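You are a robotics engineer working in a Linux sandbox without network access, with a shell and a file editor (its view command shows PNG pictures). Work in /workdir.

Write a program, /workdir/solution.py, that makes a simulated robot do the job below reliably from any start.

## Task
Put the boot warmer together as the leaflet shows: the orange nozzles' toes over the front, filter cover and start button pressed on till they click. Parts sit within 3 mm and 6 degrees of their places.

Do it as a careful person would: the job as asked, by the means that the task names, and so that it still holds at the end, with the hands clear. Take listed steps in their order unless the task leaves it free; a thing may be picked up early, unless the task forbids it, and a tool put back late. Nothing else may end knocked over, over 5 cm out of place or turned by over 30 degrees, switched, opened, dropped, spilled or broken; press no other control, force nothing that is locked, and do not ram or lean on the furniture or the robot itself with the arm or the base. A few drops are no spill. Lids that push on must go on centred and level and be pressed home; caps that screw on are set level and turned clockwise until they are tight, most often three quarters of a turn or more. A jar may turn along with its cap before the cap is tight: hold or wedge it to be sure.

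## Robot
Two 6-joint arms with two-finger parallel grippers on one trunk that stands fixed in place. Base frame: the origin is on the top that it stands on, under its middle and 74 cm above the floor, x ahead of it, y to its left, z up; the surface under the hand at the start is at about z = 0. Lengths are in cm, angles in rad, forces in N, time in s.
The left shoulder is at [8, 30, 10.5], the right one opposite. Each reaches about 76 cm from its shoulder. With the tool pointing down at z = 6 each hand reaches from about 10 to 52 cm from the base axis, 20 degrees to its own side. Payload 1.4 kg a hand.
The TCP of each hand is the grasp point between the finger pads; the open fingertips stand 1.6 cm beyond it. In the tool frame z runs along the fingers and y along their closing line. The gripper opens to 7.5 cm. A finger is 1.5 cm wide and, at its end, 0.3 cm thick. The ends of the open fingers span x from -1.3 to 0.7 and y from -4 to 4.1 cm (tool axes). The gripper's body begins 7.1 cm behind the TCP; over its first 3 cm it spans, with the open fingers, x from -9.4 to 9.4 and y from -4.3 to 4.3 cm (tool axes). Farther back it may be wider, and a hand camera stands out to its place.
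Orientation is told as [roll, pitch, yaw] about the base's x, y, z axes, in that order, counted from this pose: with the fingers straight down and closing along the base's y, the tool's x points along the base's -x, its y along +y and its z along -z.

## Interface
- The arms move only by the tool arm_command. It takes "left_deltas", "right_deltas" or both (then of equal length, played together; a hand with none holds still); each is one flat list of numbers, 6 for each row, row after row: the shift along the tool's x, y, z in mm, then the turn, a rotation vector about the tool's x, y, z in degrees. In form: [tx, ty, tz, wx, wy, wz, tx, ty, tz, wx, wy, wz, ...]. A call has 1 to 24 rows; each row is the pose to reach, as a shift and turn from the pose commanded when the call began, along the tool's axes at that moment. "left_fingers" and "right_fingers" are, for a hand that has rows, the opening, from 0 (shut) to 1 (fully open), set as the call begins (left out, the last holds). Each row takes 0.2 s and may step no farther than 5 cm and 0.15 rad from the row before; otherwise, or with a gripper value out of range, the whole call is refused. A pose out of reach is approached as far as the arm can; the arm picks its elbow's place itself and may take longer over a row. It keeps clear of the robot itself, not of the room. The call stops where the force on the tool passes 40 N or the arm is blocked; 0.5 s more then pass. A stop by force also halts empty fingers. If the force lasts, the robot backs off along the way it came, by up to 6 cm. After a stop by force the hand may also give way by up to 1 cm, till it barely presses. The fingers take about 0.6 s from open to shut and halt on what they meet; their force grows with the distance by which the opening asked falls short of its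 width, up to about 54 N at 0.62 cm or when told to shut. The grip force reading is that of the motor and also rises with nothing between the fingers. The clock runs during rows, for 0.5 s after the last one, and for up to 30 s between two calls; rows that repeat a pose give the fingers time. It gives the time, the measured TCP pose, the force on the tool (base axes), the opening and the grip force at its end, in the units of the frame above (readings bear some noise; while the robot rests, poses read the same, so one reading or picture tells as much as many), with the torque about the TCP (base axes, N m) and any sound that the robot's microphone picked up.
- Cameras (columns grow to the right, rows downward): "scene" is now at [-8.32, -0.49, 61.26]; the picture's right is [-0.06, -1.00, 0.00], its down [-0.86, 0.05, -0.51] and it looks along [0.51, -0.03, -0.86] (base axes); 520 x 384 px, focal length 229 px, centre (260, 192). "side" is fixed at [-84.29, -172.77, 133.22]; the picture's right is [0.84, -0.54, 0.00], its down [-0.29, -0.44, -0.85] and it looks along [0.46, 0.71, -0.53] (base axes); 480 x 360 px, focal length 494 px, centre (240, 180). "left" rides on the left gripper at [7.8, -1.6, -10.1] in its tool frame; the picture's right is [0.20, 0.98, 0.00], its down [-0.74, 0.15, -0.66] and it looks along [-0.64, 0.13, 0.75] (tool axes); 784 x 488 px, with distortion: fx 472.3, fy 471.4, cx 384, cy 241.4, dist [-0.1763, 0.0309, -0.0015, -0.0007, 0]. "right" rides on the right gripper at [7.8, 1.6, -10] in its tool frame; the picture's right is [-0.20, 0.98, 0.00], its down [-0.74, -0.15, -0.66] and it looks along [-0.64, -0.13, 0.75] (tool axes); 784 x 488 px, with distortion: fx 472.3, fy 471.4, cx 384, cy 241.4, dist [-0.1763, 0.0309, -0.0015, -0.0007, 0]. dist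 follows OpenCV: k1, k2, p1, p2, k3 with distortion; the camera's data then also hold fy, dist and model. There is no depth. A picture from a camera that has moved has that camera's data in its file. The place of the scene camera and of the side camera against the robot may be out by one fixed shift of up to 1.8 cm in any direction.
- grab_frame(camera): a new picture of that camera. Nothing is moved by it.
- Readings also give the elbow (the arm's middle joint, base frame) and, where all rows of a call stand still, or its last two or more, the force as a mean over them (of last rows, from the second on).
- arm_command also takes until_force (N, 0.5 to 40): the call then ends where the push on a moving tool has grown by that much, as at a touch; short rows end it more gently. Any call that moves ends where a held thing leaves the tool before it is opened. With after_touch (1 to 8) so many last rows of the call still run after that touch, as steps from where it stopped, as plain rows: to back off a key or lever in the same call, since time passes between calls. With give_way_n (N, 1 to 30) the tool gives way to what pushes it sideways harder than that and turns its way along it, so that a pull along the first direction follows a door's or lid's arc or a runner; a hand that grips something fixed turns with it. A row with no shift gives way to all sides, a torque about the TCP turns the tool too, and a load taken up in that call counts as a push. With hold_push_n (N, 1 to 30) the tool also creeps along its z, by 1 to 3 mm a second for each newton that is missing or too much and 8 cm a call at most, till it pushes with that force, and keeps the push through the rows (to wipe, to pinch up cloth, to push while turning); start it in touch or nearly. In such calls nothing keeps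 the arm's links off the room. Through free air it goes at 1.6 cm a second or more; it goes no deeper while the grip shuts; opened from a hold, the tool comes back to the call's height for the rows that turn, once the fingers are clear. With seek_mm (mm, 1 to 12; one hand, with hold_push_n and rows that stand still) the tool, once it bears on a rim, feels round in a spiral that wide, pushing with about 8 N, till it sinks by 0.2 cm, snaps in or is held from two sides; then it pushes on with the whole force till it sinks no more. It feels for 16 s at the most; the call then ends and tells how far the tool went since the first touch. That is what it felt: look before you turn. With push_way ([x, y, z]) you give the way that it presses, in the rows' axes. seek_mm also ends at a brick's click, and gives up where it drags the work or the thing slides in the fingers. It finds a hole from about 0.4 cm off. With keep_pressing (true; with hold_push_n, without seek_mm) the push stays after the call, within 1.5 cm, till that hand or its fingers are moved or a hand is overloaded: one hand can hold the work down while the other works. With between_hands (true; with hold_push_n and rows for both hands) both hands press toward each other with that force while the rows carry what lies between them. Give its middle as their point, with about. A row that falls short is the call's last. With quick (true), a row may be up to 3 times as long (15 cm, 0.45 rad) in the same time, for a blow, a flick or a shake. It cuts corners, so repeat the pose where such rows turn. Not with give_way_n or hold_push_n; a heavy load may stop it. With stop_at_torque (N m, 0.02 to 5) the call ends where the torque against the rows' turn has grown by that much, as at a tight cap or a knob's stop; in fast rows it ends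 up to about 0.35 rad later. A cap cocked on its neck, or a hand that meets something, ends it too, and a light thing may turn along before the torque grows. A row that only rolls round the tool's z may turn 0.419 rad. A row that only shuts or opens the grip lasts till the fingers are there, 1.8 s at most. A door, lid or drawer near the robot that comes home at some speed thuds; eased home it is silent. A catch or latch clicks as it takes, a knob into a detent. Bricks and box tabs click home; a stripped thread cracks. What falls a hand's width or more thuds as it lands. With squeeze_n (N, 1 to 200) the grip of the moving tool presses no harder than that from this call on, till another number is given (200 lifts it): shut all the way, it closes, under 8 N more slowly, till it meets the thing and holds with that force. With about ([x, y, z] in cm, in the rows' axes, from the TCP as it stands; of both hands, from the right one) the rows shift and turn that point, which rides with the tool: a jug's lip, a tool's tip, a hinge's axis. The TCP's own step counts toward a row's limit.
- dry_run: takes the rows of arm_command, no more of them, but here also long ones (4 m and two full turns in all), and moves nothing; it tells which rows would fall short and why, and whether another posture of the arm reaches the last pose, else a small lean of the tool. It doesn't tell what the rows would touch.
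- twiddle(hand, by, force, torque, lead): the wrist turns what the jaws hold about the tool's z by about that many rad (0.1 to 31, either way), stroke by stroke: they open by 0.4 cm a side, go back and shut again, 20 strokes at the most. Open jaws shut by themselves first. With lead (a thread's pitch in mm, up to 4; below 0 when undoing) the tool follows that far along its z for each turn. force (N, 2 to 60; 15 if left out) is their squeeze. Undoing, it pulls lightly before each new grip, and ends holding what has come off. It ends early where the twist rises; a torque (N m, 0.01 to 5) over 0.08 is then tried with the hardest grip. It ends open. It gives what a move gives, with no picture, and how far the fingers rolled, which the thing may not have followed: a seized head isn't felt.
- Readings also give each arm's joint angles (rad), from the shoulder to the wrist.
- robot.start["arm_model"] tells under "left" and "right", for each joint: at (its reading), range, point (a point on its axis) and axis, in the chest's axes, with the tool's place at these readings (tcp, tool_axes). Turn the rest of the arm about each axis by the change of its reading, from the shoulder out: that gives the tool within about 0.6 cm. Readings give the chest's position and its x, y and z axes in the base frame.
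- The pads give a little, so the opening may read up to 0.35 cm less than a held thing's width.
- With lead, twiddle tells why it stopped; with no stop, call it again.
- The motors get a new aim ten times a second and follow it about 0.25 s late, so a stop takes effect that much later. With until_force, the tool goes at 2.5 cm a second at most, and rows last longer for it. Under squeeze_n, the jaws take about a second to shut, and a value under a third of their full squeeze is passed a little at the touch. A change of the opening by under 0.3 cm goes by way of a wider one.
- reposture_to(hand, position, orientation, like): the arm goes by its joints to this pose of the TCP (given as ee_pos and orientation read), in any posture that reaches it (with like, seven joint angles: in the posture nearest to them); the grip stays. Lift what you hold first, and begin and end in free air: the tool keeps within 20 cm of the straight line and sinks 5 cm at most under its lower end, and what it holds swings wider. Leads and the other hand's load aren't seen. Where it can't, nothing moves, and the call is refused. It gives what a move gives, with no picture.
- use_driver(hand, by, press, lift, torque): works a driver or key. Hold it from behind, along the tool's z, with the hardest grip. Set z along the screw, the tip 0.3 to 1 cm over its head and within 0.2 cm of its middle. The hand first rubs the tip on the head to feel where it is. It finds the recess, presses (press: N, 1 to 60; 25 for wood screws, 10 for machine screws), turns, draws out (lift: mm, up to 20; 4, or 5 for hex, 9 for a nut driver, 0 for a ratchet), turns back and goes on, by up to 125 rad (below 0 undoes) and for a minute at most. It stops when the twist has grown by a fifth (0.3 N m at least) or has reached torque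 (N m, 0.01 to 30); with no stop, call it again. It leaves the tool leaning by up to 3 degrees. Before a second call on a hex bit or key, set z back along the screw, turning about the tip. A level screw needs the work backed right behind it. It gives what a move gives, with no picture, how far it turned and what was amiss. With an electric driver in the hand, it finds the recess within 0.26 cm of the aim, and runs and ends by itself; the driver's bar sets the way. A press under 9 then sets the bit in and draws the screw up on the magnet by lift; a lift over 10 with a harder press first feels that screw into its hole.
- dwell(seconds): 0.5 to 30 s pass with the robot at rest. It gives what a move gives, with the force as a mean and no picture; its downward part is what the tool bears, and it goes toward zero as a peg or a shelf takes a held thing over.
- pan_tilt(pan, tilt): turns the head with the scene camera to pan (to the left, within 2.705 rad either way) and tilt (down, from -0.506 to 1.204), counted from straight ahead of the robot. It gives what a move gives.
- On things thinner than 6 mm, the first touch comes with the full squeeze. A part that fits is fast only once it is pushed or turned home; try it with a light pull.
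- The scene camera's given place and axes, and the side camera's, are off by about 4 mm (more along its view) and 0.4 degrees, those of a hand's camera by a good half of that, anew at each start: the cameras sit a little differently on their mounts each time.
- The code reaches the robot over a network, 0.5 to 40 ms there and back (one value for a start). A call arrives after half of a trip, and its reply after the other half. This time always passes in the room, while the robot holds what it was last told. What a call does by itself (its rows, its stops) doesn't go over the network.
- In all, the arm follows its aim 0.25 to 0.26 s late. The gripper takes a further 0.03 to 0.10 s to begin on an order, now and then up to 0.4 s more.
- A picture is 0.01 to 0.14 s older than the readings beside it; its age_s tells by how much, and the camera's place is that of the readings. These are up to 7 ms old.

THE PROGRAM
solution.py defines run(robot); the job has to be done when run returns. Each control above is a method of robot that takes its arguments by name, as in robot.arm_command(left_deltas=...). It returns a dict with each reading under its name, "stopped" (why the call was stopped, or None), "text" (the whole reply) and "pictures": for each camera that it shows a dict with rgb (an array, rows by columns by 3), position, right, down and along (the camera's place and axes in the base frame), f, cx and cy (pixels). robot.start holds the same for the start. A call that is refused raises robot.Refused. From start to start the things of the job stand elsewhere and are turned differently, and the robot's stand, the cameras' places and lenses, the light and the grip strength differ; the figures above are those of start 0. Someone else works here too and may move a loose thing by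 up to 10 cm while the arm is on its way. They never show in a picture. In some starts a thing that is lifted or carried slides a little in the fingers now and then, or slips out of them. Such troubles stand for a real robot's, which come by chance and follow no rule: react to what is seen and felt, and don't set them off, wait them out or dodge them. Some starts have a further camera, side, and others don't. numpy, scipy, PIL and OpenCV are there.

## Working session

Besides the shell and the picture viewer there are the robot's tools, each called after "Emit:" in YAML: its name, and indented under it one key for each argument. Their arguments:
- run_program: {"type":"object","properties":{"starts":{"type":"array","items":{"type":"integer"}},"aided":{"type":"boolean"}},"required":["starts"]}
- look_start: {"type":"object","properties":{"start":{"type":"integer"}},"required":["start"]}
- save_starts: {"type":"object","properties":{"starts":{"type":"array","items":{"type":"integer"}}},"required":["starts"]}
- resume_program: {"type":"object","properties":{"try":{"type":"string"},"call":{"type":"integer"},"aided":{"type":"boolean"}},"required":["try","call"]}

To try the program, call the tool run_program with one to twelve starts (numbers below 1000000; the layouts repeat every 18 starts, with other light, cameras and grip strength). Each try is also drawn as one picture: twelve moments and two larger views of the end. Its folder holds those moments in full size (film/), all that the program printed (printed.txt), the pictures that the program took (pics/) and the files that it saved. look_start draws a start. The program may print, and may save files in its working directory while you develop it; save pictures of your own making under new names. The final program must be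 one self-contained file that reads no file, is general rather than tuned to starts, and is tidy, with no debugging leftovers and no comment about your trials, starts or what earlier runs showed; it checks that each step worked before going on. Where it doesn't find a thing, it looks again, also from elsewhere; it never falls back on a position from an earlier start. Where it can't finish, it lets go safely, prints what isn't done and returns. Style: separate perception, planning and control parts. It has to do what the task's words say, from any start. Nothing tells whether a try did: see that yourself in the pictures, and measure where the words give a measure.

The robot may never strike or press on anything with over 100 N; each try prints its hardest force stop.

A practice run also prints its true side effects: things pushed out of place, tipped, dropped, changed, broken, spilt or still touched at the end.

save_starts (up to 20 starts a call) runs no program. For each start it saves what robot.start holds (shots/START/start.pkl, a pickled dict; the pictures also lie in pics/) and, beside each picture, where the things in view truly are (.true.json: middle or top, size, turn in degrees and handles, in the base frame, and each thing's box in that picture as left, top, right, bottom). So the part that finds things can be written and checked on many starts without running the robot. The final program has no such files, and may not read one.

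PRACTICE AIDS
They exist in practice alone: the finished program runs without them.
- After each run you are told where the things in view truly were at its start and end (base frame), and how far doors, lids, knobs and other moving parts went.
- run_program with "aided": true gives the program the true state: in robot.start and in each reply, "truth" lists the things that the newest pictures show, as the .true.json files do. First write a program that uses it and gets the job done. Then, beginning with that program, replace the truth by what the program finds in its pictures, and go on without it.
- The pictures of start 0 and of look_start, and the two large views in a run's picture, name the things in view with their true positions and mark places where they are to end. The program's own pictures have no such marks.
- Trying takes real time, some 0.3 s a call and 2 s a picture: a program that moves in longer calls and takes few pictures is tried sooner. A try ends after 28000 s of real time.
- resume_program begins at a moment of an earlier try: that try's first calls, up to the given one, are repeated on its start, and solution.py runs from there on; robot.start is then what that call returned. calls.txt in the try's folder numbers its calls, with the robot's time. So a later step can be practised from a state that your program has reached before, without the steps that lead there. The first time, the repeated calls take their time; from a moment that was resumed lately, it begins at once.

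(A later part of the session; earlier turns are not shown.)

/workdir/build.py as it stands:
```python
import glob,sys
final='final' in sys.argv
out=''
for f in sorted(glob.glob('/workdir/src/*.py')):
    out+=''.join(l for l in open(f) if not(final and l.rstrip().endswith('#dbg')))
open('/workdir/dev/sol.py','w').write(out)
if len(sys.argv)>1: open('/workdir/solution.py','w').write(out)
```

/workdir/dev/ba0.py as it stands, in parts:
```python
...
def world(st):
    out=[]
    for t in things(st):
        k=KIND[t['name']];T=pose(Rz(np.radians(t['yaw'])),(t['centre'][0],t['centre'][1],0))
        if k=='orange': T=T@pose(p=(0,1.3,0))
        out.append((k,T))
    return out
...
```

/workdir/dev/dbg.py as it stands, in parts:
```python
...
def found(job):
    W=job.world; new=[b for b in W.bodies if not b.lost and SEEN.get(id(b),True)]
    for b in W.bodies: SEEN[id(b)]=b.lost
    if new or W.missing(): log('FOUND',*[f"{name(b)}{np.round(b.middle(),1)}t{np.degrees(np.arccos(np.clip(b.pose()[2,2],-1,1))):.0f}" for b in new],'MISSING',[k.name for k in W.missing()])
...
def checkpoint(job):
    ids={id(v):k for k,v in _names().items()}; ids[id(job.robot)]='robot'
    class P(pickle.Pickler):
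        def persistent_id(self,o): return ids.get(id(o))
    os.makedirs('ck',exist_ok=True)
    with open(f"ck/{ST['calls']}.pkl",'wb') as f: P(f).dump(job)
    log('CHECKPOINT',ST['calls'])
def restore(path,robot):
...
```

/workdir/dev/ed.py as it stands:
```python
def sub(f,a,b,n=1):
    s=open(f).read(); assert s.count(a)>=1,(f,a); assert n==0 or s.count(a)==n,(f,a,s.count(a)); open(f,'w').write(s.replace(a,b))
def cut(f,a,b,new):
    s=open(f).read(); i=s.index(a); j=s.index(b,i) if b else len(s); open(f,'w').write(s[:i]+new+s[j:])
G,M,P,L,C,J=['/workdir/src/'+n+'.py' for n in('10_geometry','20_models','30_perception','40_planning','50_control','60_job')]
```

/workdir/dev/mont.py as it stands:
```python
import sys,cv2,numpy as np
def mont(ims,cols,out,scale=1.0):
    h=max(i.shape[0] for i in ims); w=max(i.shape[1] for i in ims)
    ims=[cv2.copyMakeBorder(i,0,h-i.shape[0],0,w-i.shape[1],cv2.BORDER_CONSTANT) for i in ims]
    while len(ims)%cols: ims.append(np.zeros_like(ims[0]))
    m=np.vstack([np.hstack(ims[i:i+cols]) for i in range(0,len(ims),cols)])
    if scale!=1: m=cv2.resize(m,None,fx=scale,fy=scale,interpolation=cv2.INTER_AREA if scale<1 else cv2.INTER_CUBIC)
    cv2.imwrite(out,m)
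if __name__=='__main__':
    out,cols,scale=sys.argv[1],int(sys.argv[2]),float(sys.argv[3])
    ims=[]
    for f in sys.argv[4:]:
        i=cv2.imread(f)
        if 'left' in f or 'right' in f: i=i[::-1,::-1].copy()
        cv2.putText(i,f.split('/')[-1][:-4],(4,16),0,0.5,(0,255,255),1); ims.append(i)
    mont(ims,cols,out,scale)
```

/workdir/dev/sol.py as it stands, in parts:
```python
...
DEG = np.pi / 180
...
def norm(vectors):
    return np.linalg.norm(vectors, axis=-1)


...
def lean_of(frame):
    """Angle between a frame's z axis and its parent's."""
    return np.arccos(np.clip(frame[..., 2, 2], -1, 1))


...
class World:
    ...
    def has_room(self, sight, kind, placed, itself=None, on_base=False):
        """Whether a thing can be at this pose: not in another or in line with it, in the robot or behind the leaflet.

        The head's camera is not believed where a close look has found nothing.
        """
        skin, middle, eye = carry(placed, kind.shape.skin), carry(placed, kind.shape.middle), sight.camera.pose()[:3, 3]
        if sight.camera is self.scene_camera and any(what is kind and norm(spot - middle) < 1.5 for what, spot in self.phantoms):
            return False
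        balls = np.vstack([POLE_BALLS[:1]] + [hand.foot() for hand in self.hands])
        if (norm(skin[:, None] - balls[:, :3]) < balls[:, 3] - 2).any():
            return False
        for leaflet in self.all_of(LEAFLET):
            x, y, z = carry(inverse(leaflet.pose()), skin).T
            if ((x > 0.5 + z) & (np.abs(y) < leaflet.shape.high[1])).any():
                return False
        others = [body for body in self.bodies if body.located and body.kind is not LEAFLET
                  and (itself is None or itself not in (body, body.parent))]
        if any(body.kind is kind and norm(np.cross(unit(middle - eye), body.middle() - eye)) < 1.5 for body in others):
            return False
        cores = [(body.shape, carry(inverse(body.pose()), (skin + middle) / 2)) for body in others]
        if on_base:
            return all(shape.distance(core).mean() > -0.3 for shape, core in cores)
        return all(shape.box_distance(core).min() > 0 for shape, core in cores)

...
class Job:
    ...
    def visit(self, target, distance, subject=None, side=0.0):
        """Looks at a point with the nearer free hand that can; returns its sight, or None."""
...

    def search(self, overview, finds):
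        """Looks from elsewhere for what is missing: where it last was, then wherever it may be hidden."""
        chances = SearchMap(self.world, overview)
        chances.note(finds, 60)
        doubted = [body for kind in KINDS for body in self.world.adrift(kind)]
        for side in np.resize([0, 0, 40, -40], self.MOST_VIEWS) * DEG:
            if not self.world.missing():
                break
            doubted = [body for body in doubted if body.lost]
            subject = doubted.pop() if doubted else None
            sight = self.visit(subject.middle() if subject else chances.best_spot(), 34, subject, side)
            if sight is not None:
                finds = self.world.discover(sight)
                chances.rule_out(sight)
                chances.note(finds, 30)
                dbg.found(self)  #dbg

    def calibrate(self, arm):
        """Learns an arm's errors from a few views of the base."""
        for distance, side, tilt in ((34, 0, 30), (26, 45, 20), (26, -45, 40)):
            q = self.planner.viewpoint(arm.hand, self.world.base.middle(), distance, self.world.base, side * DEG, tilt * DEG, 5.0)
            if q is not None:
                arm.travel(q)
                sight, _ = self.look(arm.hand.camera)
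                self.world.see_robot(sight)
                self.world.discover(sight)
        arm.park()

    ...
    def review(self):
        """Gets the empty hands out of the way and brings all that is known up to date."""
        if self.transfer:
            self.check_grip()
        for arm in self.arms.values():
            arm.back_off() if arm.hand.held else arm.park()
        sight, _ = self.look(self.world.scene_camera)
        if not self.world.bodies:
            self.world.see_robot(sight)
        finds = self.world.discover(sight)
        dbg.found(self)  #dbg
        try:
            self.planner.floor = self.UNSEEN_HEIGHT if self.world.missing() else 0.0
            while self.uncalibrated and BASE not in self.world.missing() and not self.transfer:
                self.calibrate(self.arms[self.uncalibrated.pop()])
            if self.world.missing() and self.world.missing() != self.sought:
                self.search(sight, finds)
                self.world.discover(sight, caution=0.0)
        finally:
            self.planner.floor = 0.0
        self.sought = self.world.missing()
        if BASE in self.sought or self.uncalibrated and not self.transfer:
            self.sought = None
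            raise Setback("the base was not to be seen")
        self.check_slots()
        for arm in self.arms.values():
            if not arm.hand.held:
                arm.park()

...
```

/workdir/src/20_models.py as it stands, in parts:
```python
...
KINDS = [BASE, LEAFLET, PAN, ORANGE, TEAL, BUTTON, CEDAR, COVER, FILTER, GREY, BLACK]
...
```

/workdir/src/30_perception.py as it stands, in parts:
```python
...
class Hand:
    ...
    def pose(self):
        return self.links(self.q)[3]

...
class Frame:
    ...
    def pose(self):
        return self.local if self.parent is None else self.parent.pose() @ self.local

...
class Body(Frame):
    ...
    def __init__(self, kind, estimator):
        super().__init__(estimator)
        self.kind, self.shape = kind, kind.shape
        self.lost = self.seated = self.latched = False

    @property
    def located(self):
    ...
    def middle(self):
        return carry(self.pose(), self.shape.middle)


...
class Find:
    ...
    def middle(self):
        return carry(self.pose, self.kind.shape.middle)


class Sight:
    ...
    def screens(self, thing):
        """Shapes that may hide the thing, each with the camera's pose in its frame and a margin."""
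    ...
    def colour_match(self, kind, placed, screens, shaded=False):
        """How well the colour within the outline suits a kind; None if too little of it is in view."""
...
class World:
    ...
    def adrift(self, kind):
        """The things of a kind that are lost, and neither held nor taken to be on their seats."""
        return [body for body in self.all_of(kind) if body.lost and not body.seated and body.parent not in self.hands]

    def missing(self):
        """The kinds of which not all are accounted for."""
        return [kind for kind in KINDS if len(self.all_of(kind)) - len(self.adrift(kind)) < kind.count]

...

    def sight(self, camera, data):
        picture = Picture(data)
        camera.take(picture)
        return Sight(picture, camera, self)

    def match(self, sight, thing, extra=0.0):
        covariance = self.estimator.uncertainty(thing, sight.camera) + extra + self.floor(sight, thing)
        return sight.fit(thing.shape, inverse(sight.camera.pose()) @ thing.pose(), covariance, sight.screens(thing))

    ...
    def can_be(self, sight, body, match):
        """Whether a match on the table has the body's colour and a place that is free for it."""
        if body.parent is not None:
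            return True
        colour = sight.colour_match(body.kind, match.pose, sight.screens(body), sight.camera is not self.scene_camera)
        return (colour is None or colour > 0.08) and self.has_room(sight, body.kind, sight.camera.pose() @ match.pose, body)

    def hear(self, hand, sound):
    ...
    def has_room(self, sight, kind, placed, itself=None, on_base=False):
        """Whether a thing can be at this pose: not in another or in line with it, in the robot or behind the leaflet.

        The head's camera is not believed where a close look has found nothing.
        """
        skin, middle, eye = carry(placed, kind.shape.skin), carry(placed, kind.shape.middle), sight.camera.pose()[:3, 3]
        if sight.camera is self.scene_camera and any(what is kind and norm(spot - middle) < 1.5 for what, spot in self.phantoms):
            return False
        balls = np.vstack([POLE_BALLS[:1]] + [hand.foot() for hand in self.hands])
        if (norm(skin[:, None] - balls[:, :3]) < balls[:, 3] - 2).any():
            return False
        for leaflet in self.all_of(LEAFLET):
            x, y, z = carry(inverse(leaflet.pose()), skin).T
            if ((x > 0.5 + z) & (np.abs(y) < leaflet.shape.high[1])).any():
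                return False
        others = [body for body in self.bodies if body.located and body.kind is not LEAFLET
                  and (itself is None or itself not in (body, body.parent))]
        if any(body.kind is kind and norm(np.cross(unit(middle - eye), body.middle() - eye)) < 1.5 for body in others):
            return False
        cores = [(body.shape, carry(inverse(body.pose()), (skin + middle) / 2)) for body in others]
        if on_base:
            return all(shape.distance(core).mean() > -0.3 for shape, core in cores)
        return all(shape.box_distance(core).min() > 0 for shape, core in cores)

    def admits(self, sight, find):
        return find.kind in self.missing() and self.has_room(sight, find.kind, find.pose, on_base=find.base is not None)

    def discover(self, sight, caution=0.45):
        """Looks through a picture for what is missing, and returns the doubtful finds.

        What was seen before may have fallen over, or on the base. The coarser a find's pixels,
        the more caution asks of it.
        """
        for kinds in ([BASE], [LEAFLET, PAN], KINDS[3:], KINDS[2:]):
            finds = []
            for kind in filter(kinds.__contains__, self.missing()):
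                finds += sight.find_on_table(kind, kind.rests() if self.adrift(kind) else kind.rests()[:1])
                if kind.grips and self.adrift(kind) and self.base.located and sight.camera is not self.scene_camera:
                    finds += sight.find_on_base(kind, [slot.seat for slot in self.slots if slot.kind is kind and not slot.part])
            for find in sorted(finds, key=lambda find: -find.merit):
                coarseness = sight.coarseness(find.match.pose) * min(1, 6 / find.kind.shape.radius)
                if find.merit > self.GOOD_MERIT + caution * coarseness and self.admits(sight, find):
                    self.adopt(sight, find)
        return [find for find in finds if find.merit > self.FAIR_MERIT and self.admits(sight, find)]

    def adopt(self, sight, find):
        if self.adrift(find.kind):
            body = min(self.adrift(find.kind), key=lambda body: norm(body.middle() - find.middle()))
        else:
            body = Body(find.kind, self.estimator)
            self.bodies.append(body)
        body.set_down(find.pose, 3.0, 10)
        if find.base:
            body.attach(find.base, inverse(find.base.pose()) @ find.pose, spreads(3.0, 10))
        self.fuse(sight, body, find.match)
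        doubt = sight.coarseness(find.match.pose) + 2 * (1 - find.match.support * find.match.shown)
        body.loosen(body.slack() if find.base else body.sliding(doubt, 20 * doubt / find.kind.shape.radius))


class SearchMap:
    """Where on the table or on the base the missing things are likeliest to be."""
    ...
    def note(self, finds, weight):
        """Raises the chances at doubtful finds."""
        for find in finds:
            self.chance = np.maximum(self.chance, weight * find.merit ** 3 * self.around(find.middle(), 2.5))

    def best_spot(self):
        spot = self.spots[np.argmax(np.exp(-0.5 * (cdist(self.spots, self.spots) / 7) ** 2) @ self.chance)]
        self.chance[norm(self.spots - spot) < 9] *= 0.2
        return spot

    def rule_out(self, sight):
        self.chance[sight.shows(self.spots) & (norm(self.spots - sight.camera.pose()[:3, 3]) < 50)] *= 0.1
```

Emit:
run_program:
  starts: [147,150,153,154,155,156]
  aided: true

```text
start 147: the program ran to its end; ended at 179 s after 46 calls; force stops 0; side effects: none; picture: runs/022_start147/film.png
truly, at the start (base frame, cm): boot warmer base middle [26.1, 3.2, 3.6], turned 157.0 degrees; drip pan middle [37.8, 26.9, 0.8], turned 0.0 degrees; long grey tube middle [16.7, 25.8, 5.2], turned 24.0 degrees; long grey tube middle [45.4, 48.0, 5.2], turned -82.0 degrees; long grey tube middle [43.6, -15.6, 5.2], turned 140.0 degrees; long grey tube middle [28.0, -23.7, 5.2], turned 77.0 degrees; short black tube middle [13.1, 47.6, 3.7], turned -138.0 degrees; orange boot nozzle middle [21.4, 36.8, 3.2], turned -99.0 degrees; teal glove nozzle middle [36.2, 36.8, 3.4], turned -87.0 degrees; short black tube middle [42.8, -44.4, 3.7], turned 139.0 degrees; orange boot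 nozzle middle [39.2, -23.6, 3.2], turned -100.0 degrees; teal glove nozzle middle [34.5, -15.9, 3.4], turned 99.0 degrees; air filter middle [21.6, -14.6, 1.6], turned -120.0 degrees; cedar cartridge middle [48.8, -24.1, 1.6], turned -51.0 degrees; filter cover middle [25.2, -32.4, 1.9], turned -9.0 degrees; start button middle [28.7, 37.8, 0.9], turned -63.0 degrees
truly, at the end (base frame, cm): boot warmer base middle [26.1, 3.2, 3.6], turned 157.0 degrees; drip pan middle [24.0, 3.6, 7.0], turned -23.0 degrees; long grey tube middle [16.7, 25.8, 5.2], turned 24.0 degrees; long grey tube middle [45.4, 48.0, 5.2], turned -82.0 degrees; long grey tube middle [43.6, -15.6, 5.2], turned 140.0 degrees; long grey tube middle [28.0, -23.7, 5.2], turned 77.0 degrees; short black tube middle [13.1, 47.6, 3.7], turned -138.0 degrees; orange boot nozzle middle [21.4, 36.8, 3.2], turned -99.0 degrees; teal glove nozzle middle [36.2, 36.8, 3.4], turned -87.0 degrees; short black tube middle [42.8, -44.4, 3.7], turned 139.0 degrees; orange boot nozzle middle [39.2, -23.6, 3.2], turned -100.0 degrees; teal glove nozzle middle [34.5, -15.9, 3.4], turned 99.0 degrees; air filter middle [21.6, -14.6, 1.6], turned -120.0 degrees; cedar cartridge middle [48.8, -24.1, 1.6], turned -51.0 degrees; filter cover middle [25.2, -32.4, 1.9], turned -9.0 degrees; start button middle [28.7, 37.8, 0.9], turned -63.0 degrees
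FAULT hover drip pan.
Setback: fault injected.
The drip pan has fallen.
Cannot go on: there is no way to take the drip pan to its place.
Not done: drip pan, cedar cartridge, air filter, start button, filter cover, grey tube, grey tube, grey tube, grey tube, teal nozzle, teal nozzle, black tube, black tube, orange nozzle, orange nozzle.

start 150: the program ran to its end; ended at 1196 s after 555 calls; force stops 0; side effects: none; picture: runs/022_start150/film.png
truly, at the start (base frame, cm): boot warmer base middle [18.9, 4.1, 3.6], turned 80.0 degrees; drip pan middle [31.9, 25.7, 0.8], turned -2.0 degrees; long grey tube middle [61.3, 41.6, 5.2], turned 158.0 degrees; long grey tube middle [33.1, 52.9, 5.2], turned -170.0 degrees; long grey tube middle [51.8, -32.8, 5.2], turned 90.0 degrees; long grey tube middle [40.8, 1.1, 5.2], turned -144.0 degrees; short black tube middle [41.5, 14.5, 3.7], turned 22.0 degrees; orange boot nozzle middle [24.6, 34.6, 3.2], turned -95.0 degrees; teal glove nozzle middle [37.5, 40.4, 3.4], turned 48.0 degrees; short black tube middle [41.1, -37.1, 3.7], turned 103.0 degrees; orange boot nozzle middle [41.4, -27.7, 3.2], turned -97.0 degrees; teal glove nozzle middle [40.9, -6.0, 3.4], turned -64.0 degrees; air filter middle [32.7, -16.5, 1.6], turned -119.0 degrees; cedar cartridge middle [14.6, -22.6, 1.6], turned -115.0 degrees; filter cover middle [23.2, -28.3, 1.9], turned 13.0 degrees; start button middle [29.7, 41.4, 0.9], turned -120.0 degrees
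truly, at the end (base frame, cm): boot warmer base middle [18.9, 4.1, 3.6], turned 80.0 degrees; drip pan middle [14.8, 4.8, 5.8], turned -100.0 degrees; long grey tube middle [14.1, 1.3, 10.6], turned 56.0 degrees; long grey tube middle [16.7, 15.5, 10.6], turned -23.0 degrees; long grey tube middle [15.4, 8.4, 10.6], turned -180.0 degrees; long grey tube middle [12.9, -5.8, 10.6], turned 163.0 degrees; short black tube middle [16.7, 15.5, 17.6], turned 11.0 degrees; orange boot nozzle middle [14.1, -6.2, 22.6], turned 78.0 degrees; teal glove nozzle middle [14.1, 1.3, 17.3], turned -97.0 degrees; short black tube middle [12.9, -5.9, 17.6], turned -167.0 degrees; orange boot nozzle middle [18.0, 15.3, 22.6], turned 79.0 degrees; teal glove nozzle middle [15.4, 8.3, 17.3], turned -58.0 degrees; air filter middle [22.1, -5.8, 6.6], turned -84.0 degrees; cedar cartridge middle [22.8, -1.4, 6.6], turned -168.0 degrees; filter cover middle [22.4, -3.6, 6.9], turned 80.0 degrees; start button middle [25.5, 12.6, 5.9], turned 150.0 degrees
FAULT hover start button.
Setback: fault injected.
The start button has fallen.
Setback: the start button has moved.
Setback: the start button is not where it was.
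FAULT hover grey tube.
Setback: fault injected.
The grey tube has fallen.
FAULT hover grey tube.
Setback: fault injected.
The grey tube has fallen.
Setback: the teal nozzle has moved.
The boot warmer is put together.

start 153: the program ran to its end; ended at 1274 s after 418 calls; force stops 0; side effects: none; picture: runs/022_start153/film.png
truly, at the start (base frame, cm): boot warmer base middle [34.5, -9.7, 3.6], turned -91.0 degrees; drip pan middle [34.2, 11.8, 0.8], turned -1.0 degrees; long grey tube middle [16.7, 31.0, 5.2], turned 81.0 degrees; long grey tube middle [2.0, 15.9, 5.2], turned 115.0 degrees; long grey tube middle [39.7, -31.6, 5.2], turned -69.0 degrees; long grey tube middle [41.6, -45.0, 5.2], turned -14.0 degrees; short black tube middle [40.0, 22.9, 3.7], turned 163.0 degrees; orange boot nozzle middle [30.0, 21.0, 3.2], turned -66.0 degrees; teal glove nozzle middle [21.0, 23.9, 3.4], turned -68.0 degrees; short black tube middle [30.8, -51.0, 3.7], turned 26.0 degrees; orange boot nozzle middle [34.2, -38.6, 3.2], turned -85.0 degrees; teal glove nozzle middle [29.6, -32.3, 3.4], turned -102.0 degrees; air filter middle [16.0, -24.9, 1.6], turned -111.0 degrees; cedar cartridge middle [6.1, -6.6, 1.6], turned -139.0 degrees; filter cover middle [19.9, -48.7, 1.9], turned -4.0 degrees; start button middle [31.3, 34.6, 0.9], turned 34.0 degrees
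truly, at the end (base frame, cm): boot warmer base middle [34.5, -9.7, 3.6], turned -91.0 degrees; drip pan middle [38.8, -9.8, 5.8], turned -91.0 degrees; long grey tube middle [16.7, 31.0, 5.2], turned 81.0 degrees; long grey tube middle [38.5, -20.6, 10.6], turned 10.0 degrees; long grey tube middle [25.0, -29.7, 1.9], turned -75.0 degrees; long grey tube middle [33.4, -26.7, 3.9], turned -112.0 degrees; short black tube middle [40.0, 22.9, 3.7], turned 163.0 degrees; orange boot nozzle middle [30.0, 21.0, 3.2], turned -66.0 degrees; teal glove nozzle middle [21.0, 23.9, 3.4], turned -68.0 degrees; short black tube middle [30.8, -51.0, 3.7], turned 26.0 degrees; orange boot nozzle middle [34.2, -38.6, 3.2], turned -85.0 degrees; teal glove nozzle middle [22.3, -41.9, 3.4], turned -60.0 degrees; air filter middle [29.9, -0.4, 6.6], turned 70.0 degrees; cedar cartridge middle [29.8, -4.9, 6.6], turned 145.0 degrees; filter cover middle [29.8, -2.6, 6.9], turned 88.0 degrees; start button middle [29.3, -19.1, 5.9], turned 7.0 degrees
FAULT hover grey tube.
Setback: fault injected.
The grey tube has fallen.
FAULT hover grey tube.
Setback: fault injected.
The grey tube has fallen.
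Setback: the grey tube is not where it was.
Setback: the grey tube is not where it was.
Setback: the grey tube is not where it was.
Cannot go on: there is no way to take the grey tube to its place.
Not done: grey tube, grey tube, grey tube, teal nozzle, teal nozzle, black tube, black tube, orange nozzle, orange nozzle.

start 154: the program ran to its end; ended at 865 s after 431 calls; force stops 0; side effects: none; picture: runs/022_start154/film.png
truly, at the start (base frame, cm): boot warmer base middle [31.3, 13.1, 3.6], turned 30.0 degrees; drip pan middle [27.4, 37.2, 0.8], turned -1.0 degrees; long grey tube middle [7.7, 48.3, 5.2], turned -127.0 degrees; long grey tube middle [45.8, 61.9, 5.2], turned 150.0 degrees; long grey tube middle [11.9, -8.1, 5.2], turned -28.0 degrees; long grey tube middle [45.2, -13.4, 5.2], turned 91.0 degrees; short black tube middle [13.4, 55.4, 3.7], turned 45.0 degrees; orange boot nozzle middle [27.5, 46.1, 3.2], turned -61.0 degrees; teal glove nozzle middle [46.6, 45.6, 3.4], turned -123.0 degrees; short black tube middle [47.4, -23.2, 3.7], turned -136.0 degrees; orange boot nozzle middle [30.3, -14.4, 3.2], turned -73.0 degrees; teal glove nozzle middle [46.7, -6.5, 3.4], turned -94.0 degrees; air filter middle [35.6, -7.8, 1.6], turned 28.0 degrees; cedar cartridge middle [58.9, -6.8, 1.6], turned -176.0 degrees; filter cover middle [35.0, -23.2, 1.9], turned -174.0 degrees; start button middle [16.7, 48.8, 0.9], turned 72.0 degrees
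truly, at the end (base frame, cm): boot warmer base middle [31.3, 13.1, 3.6], turned 30.0 degrees; drip pan middle [29.3, 16.7, 5.8], turned 30.0 degrees; long grey tube middle [32.3, 18.5, 10.6], turned 134.0 degrees; long grey tube middle [26.1, 14.9, 10.6], turned 91.0 degrees; long grey tube middle [38.6, 22.2, 10.6], turned 31.0 degrees; long grey tube middle [19.8, 11.2, 10.6], turned 134.0 degrees; short black tube middle [17.9, 30.9, 2.0], turned 47.0 degrees; orange boot nozzle middle [27.5, 46.1, 3.2], turned -61.0 degrees; teal glove nozzle middle [32.3, 18.5, 17.3], turned -153.0 degrees; short black tube middle [38.6, 22.2, 17.6], turned -16.0 degrees; orange boot nozzle middle [30.3, -14.4, 3.2], turned -73.0 degrees; teal glove nozzle middle [26.1, 14.9, 17.3], turned -36.0 degrees; filter cover middle [27.7, 5.4, 6.9], turned -150.0 degrees; start button middle [42.0, 13.5, 5.9], turned 7.0 degrees; light switch rocker middle [73.5, 50.0, 45.3], turned to 7.0 degrees (shut -7.0, open 7.0); lace block middle [25.6, -55.2, 0.6], turned -89.0 degrees
truly, parts that move: light switch rocker turns from -7 (shut) to 7 (open) degrees: 7 at the start, 7 to 7 on the way, 7 at the end
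FAULT hover cedar cartridge.
Setback: fault injected.
The cedar cartridge has fallen.
Setback: the filter cover has not come up with the fingers.
FAULT hover black tube.
Setback: fault injected.
The black tube has fallen.
Cannot go on: there is no way to take the black tube to its place.
Not done: black tube, orange nozzle, orange nozzle.

start 155: the program ran to its end; ended at 968 s after 463 calls; force stops 0; side effects: none; picture: runs/022_start155/film.png
truly, at the start (base frame, cm): boot warmer base middle [34.4, -3.3, 3.6], turned -89.0 degrees; drip pan middle [16.3, -8.1, 0.8], turned -103.0 degrees; long grey tube middle [49.1, 35.4, 5.2], turned 97.0 degrees; long grey tube middle [49.5, 42.9, 5.2], turned -127.0 degrees; long grey tube middle [49.1, -17.1, 5.2], turned -100.0 degrees; long grey tube middle [51.2, -49.1, 5.2], turned -175.0 degrees; short black tube middle [51.2, 24.7, 3.7], turned 171.0 degrees; orange boot nozzle middle [23.0, 25.3, 3.2], turned -55.0 degrees; teal glove nozzle middle [38.3, 35.9, 3.4], turned -93.0 degrees; short black tube middle [44.0, -29.8, 3.7], turned 157.0 degrees; orange boot nozzle middle [26.3, -33.6, 3.2], turned -104.0 degrees; teal glove nozzle middle [34.6, -23.6, 3.4], turned -90.0 degrees; air filter middle [22.7, -26.3, 1.6], turned -84.0 degrees; cedar cartridge middle [48.9, -39.7, 1.6], turned 178.0 degrees; filter cover middle [42.3, -40.0, 1.9], turned 94.0 degrees; start button middle [38.2, 30.2, 0.9], turned -85.0 degrees
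truly, at the end (base frame, cm): boot warmer base middle [34.4, -3.3, 3.6], turned -89.0 degrees; drip pan middle [38.5, -3.2, 5.8], turned -89.0 degrees; long grey tube middle [38.3, 7.6, 10.6], turned 67.0 degrees; long grey tube middle [38.4, 0.4, 10.6], turned 144.0 degrees; long grey tube middle [38.8, -14.0, 10.6], turned -96.0 degrees; long grey tube middle [38.6, -6.8, 10.6], turned -83.0 degrees; short black tube middle [38.3, 7.5, 17.6], turned 145.0 degrees; orange boot nozzle middle [47.6, 0.8, 2.0], turned -9.0 degrees; teal glove nozzle middle [38.5, 0.4, 17.3], turned -164.0 degrees; short black tube middle [38.8, -14.0, 17.6], turned 174.0 degrees; orange boot nozzle middle [37.6, -14.0, 22.6], turned -88.0 degrees; teal glove nozzle middle [38.7, -6.7, 17.3], turned -76.0 degrees; air filter middle [29.4, 5.7, 6.6], turned -24.0 degrees; cedar cartridge middle [29.4, 1.3, 6.6], turned -22.0 degrees; filter cover middle [29.4, 3.6, 6.9], turned -88.0 degrees; start button middle [29.6, -12.9, 5.9], turned 141.0 degrees
FAULT hover drip pan.
Setback: fault injected.
The drip pan has fallen.
FAULT hover cedar cartridge.
Setback: fault injected.
The cedar cartridge has fallen.
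Setback: the cedar cartridge has moved.
FAULT hover orange nozzle.
Setback: fault injected.
The orange nozzle has fallen.
Cannot go on: there is no way to take the orange nozzle to its place.
Not done: orange nozzle.

start 156: the program ran to its end; ended at 799 s after 451 calls; force stops 0; side effects: none; picture: runs/022_start156/film.png
truly, at the start (base frame, cm): boot warmer base middle [35.0, 16.4, 3.6], turned -91.0 degrees; drip pan middle [37.8, 36.9, 0.8], turned 0.0 degrees; long grey tube middle [58.1, 56.1, 5.2], turned -117.0 degrees; long grey tube middle [52.0, 45.2, 5.2], turned 42.0 degrees; long grey tube middle [48.0, 10.3, 5.2], turned 87.0 degrees; long grey tube middle [42.2, -3.2, 5.2], turned -1.0 degrees; short black tube middle [49.2, 23.7, 3.7], turned 102.0 degrees; orange boot nozzle middle [18.4, 39.3, 3.2], turned -108.0 degrees; teal glove nozzle middle [32.8, 46.9, 3.4], turned -116.0 degrees; short black tube middle [13.9, -3.7, 3.7], turned 76.0 degrees; orange boot nozzle middle [39.2, -12.8, 3.2], turned -115.0 degrees; teal glove nozzle middle [33.2, -4.3, 3.4], turned -131.0 degrees; air filter middle [25.4, -3.5, 1.6], turned 119.0 degrees; cedar cartridge middle [14.6, 16.2, 1.6], turned -101.0 degrees; filter cover middle [33.8, -21.5, 1.9], turned 17.0 degrees; start button middle [39.3, 55.4, 0.9], turned -67.0 degrees
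truly, at the end (base frame, cm): boot warmer base middle [35.0, 16.4, 3.6], turned -91.0 degrees; drip pan middle [39.1, 16.3, 5.8], turned -91.0 degrees; long grey tube middle [39.2, 5.5, 10.6], turned -149.0 degrees; long grey tube middle [39.3, 27.1, 10.6], turned 26.0 degrees; long grey tube middle [39.3, 19.9, 10.6], turned 104.0 degrees; long grey tube middle [39.2, 12.8, 10.6], turned 32.0 degrees; short black tube middle [39.3, 5.5, 17.6], turned 170.0 degrees; orange boot nozzle middle [38.0, 5.6, 22.6], turned -91.0 degrees; teal glove nozzle middle [39.3, 19.9, 17.3], turned -179.0 degrees; short black tube middle [39.3, 27.1, 17.6], turned 151.0 degrees; orange boot nozzle middle [38.1, 27.2, 22.6], turned -90.0 degrees; teal glove nozzle middle [39.3, 12.8, 17.3], turned -117.0 degrees; air filter middle [30.3, 25.6, 6.6], turned 151.0 degrees; cedar cartridge middle [30.2, 21.2, 6.6], turned -114.0 degrees; filter cover middle [30.3, 23.4, 6.9], turned 89.0 degrees; start button middle [29.9, 6.9, 5.9], turned -142.0 degrees
Setback: the drip pan has moved.
FAULT hover filter cover.
Setback: the right arm cannot reach that far.
The boot warmer is put together.
```

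```bash
cd /workdir; for r in 147 153 154 155; do echo == $r; awk '/FAULT/{f=1} f' runs/022_start$r/log.txt | grep -E "FAULT|FOUND [a-z]|SETB|IMPA|TRANSFER.*table|CHECKP" | cut -c1-150 | tail -22 | tr '\n' ';' | sed 's/CHECKPOINT/CK/g; s/there is no way to take the//g; s/ to its place//g'; echo; done
```

```text
== 147
FAULT hover drip pan up 1.0 tilt 10;SETBACK fault injected;CK 35;FOUND black[13.2 47.8  3.6]t0 MISSING ['drip pan'];FOUND pan[25.6  5.2  5.6]t27 MISSING [];IMPASSE  drip pan;CK 44;IMPASSE  drip pan;CK 45;IMPASSE  drip pan;
== 153
SETBACK the grey tube is not where it was;CK 303;FOUND grey[ 45.6 -17.6   6.4]t173 MISSING [];TRANSFER grey tube left at [ 46.2 -17.6  11.5] -> table [22.9 45.   2. ] lean 90 tilt 130 wide 6.2 cost 8.1 real 1262s;SETBACK the grey tube is not where it was;CK 311;TRANSFER grey tube left at [ 45.4 -18.6  10.4] -> table [29.6 36.   2. ] lean 90 tilt 110 wide 6.2 cost 12.4 real 1501s;SETBACK the grey tube is not where it was;CK 323;FOUND grey[ 33.1 -26.9   4.2]t66 MISSING ['grey tube'];TRANSFER teal nozzle right at [ 29.7 -32.7   0. ] -> table [ 22.5 -42.    0. ] lean 0 tilt 10 wide 5.4 cost 4.4 real 2038s;CK 398;FOUND grey[ 26.9 -29.4   2. ]t90 MISSING [];IMPASSE  grey tube;CK 401;FOUND grey[16.7 31.   5.2]t0 MISSING ['grey tube'];FOUND grey[ 26.9 -29.3   2. ]t90 MISSING [];IMPASSE  grey tube;CK 409;FOUND grey[16.7 31.   5.1]t0 MISSING ['grey tube'];FOUND grey[ 26.9 -29.3   2. ]t90 MISSING [];IMPASSE  grey tube;
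== 154
CK 212;CK 225;CK 249;CK 272;CK 295;CK 316;CK 338;CK 363;FAULT hover black tube up 1.0 tilt 6;SETBACK fault injected;CK 379;FOUND black[17.9 31.1  2. ]t90 MISSING [];TRANSFER black tube right at [ 47.5 -23.1   0. ] -> table [16.5 -9.   0. ] lean 0 tilt 10 wide 6.2 cost 3.3 real 1079s;CK 398;CK 421;IMPASSE  black tube;CK 423;FOUND black[18.  30.9  2. ]t90 MISSING [];IMPASSE  black tube;CK 427;FOUND black[18.  30.9  2. ]t90 MISSING [];IMPASSE  black tube;
== 155
CK 128;CK 150;CK 176;CK 185;CK 211;CK 224;CK 247;CK 268;CK 289;CK 310;CK 332;CK 353;CK 376;CK 398;FAULT hover orange nozzle up 1.0 tilt 10;SETBACK fault injected;CK 414;FOUND orang[47.8 -0.7  3.3]t90 MISSING [];TRANSFER orange nozzle right at [ 27.7 -34.    0. ] -> table [ 37.3 -30.    0. ] lean 0 tilt 10 wide 5.7 cost 3.3 real 1394s;CK 441;CK 461;IMPASSE  orange nozzle;
```

```bash
cd /workdir; f(){ grep " LOOK .* scene" runs/022_start$1/log.txt | tail -1 | awk '{printf "runs/022_start'$1'/ov/%03d.jpg ",$3}'; }; python3 dev/mont.py v/a.jpg 2 0.6 $(f 147) $(f 153) $(f 154) $(f 155)
```

```text
(no output)
```

View /workdir/v/a.jpg

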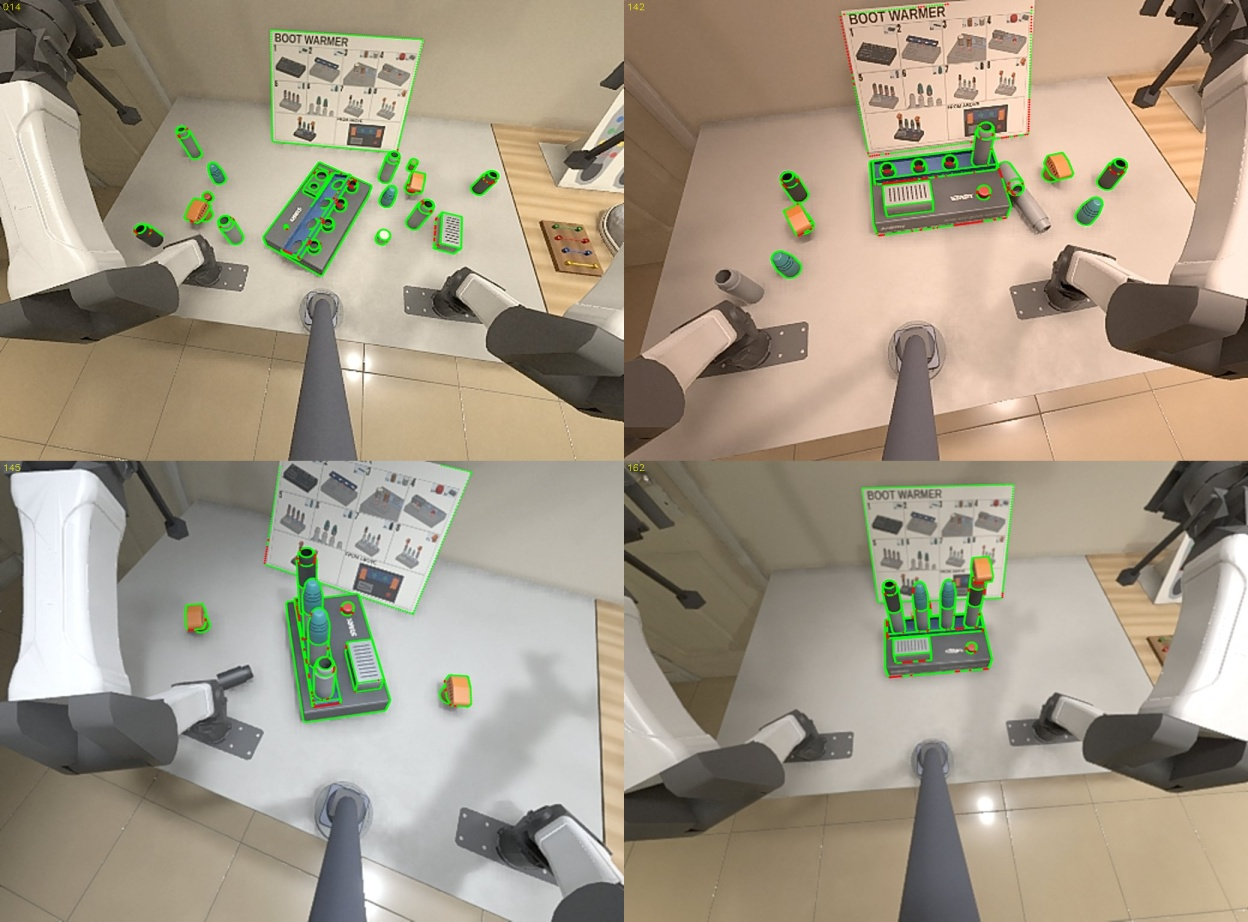

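```bash
cd /workdir/dev; python3 - <<'E'
from ed import *
cut(J,'    def search(self, overview, finds):','    def calibrate(','''    def search(self, overview, finds):
        """Looks from elsewhere for what is missing: where it last was, then wherever it may be hidden.

        What turns up after it was lost gets a second look from another side.
        """
        chances = SearchMap(self.world, overview)
        chances.note(finds, 60)
        for kind in KINDS:
            for body in self.world.adrift(kind):
                body.doubted = True
        for side in np.resize([0, 40, -40], self.MOST_VIEWS) * DEG:
            subject = next(iter(self.world.doubted()), None)
            if subject:
                subject.doubted = False
            elif not self.world.missing():
                break
            sight = self.visit(subject.middle() if subject else chances.best_spot(), 30 if subject else 34, subject, side)
            if sight is not None:
                finds = self.world.discover(sight)
                chances.rule_out(sight)
                chances.note(finds, 30)
                dbg.found(self)  #dbg

''')
sub(J,'''            if self.world.missing() and self.world.missing() != self.sought:''','''            if self.world.doubted() or self.world.missing() not in ([], self.sought):''')
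sub(P,'''        self.lost = self.seated = self.latched = False

    @property''','''        self.lost = self.doubted = self.seated = self.latched = False

    @property''')
sub(P,'''    def missing(self):''','''    def doubted(self):
        """The things that are due for a close look, those that have just turned up first."""
        return sorted((body for body in self.bodies if body.doubted), key=lambda body: body.lost)

    def missing(self):''')
sub(P,'''key=lambda body: norm(body.middle() - find.middle()))
''','''key=lambda body: norm(body.middle() - find.middle()))
            body.doubted = find.base is not None or lean_of(find.pose) > 0.1
''')
sub(P,'''        """Whether a match on the table has the body's colour and a place that is free for it."""
        if body.parent is not None:
            return True
        colour = sight.colour_match(body.kind, match.pose, sight.screens(body), sight.camera is not self.scene_camera)
        return (colour is None or colour > 0.08) and self.has_room(sight, body.kind, sight.camera.pose() @ match.pose, body)
''','''        """Whether a match of a loose body has its colour and a place that is free for it."""
        if body.seated or body.parent in self.hands:
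            return True
        colour = sight.colour_match(body.kind, match.pose, sight.screens(body), sight.camera is not self.scene_camera)
        placed = sight.camera.pose() @ match.pose
        return (colour is None or colour > 0.08) and self.has_room(sight, body.kind, placed, body, body.parent is not None)
''')
sub(P,'''        if sight.camera is self.scene_camera and any(what is kind and norm(spot - middle) < 1.5 for what, spot in self.phantoms):
''','''        if sight.camera is self.scene_camera and self.disproofs(kind, middle):
''')
sub(P,'''    def sight(self, camera, data):''','''    def disproofs(self, kind, point):
        """How often a close look has not found that kind at a point."""
        return sum(what is kind and norm(spot - point) < 1.5 for what, spot in self.phantoms)

    def sight(self, camera, data):''')
sub(P,'''                if find.merit > self.GOOD_MERIT + caution * coarseness and self.admits(sight, find):
''','''                enough = self.GOOD_MERIT + caution * coarseness + 0.05 * self.disproofs(find.kind, find.middle())
                if find.merit > enough and self.admits(sight, find):
''')
E
grep -n "on_base" ../src/30_perception.py
```

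```text
458:            screens = screens + [(body.shape, inverse(placed @ body.local), -0.1) for body in self.world.on_base()]
621:    def find_on_base(self, kind, seats):
664:    def on_base(self):
794:    def has_room(self, sight, kind, placed, itself=None, on_base=False):
814:        if on_base:
819:        return find.kind in self.missing() and self.has_room(sight, find.kind, find.pose, on_base=find.base is not None)
832:                    finds += sight.find_on_base(kind, [slot.seat for slot in self.slots if slot.kind is kind and not slot.part])
```

```bash
cd /workdir/dev; python3 - <<'E'
from ed import *
sub(P,'.mean() > -0.3 for shape, core','.mean() > -0.6 for shape, core')
E
cd ..; python3 build.py dev; echo '{"lift":0.1,"hover":0.12,"most":2,"side":1.0,"seed":9}' > dev/faults.json
```

```text
(no output)
```

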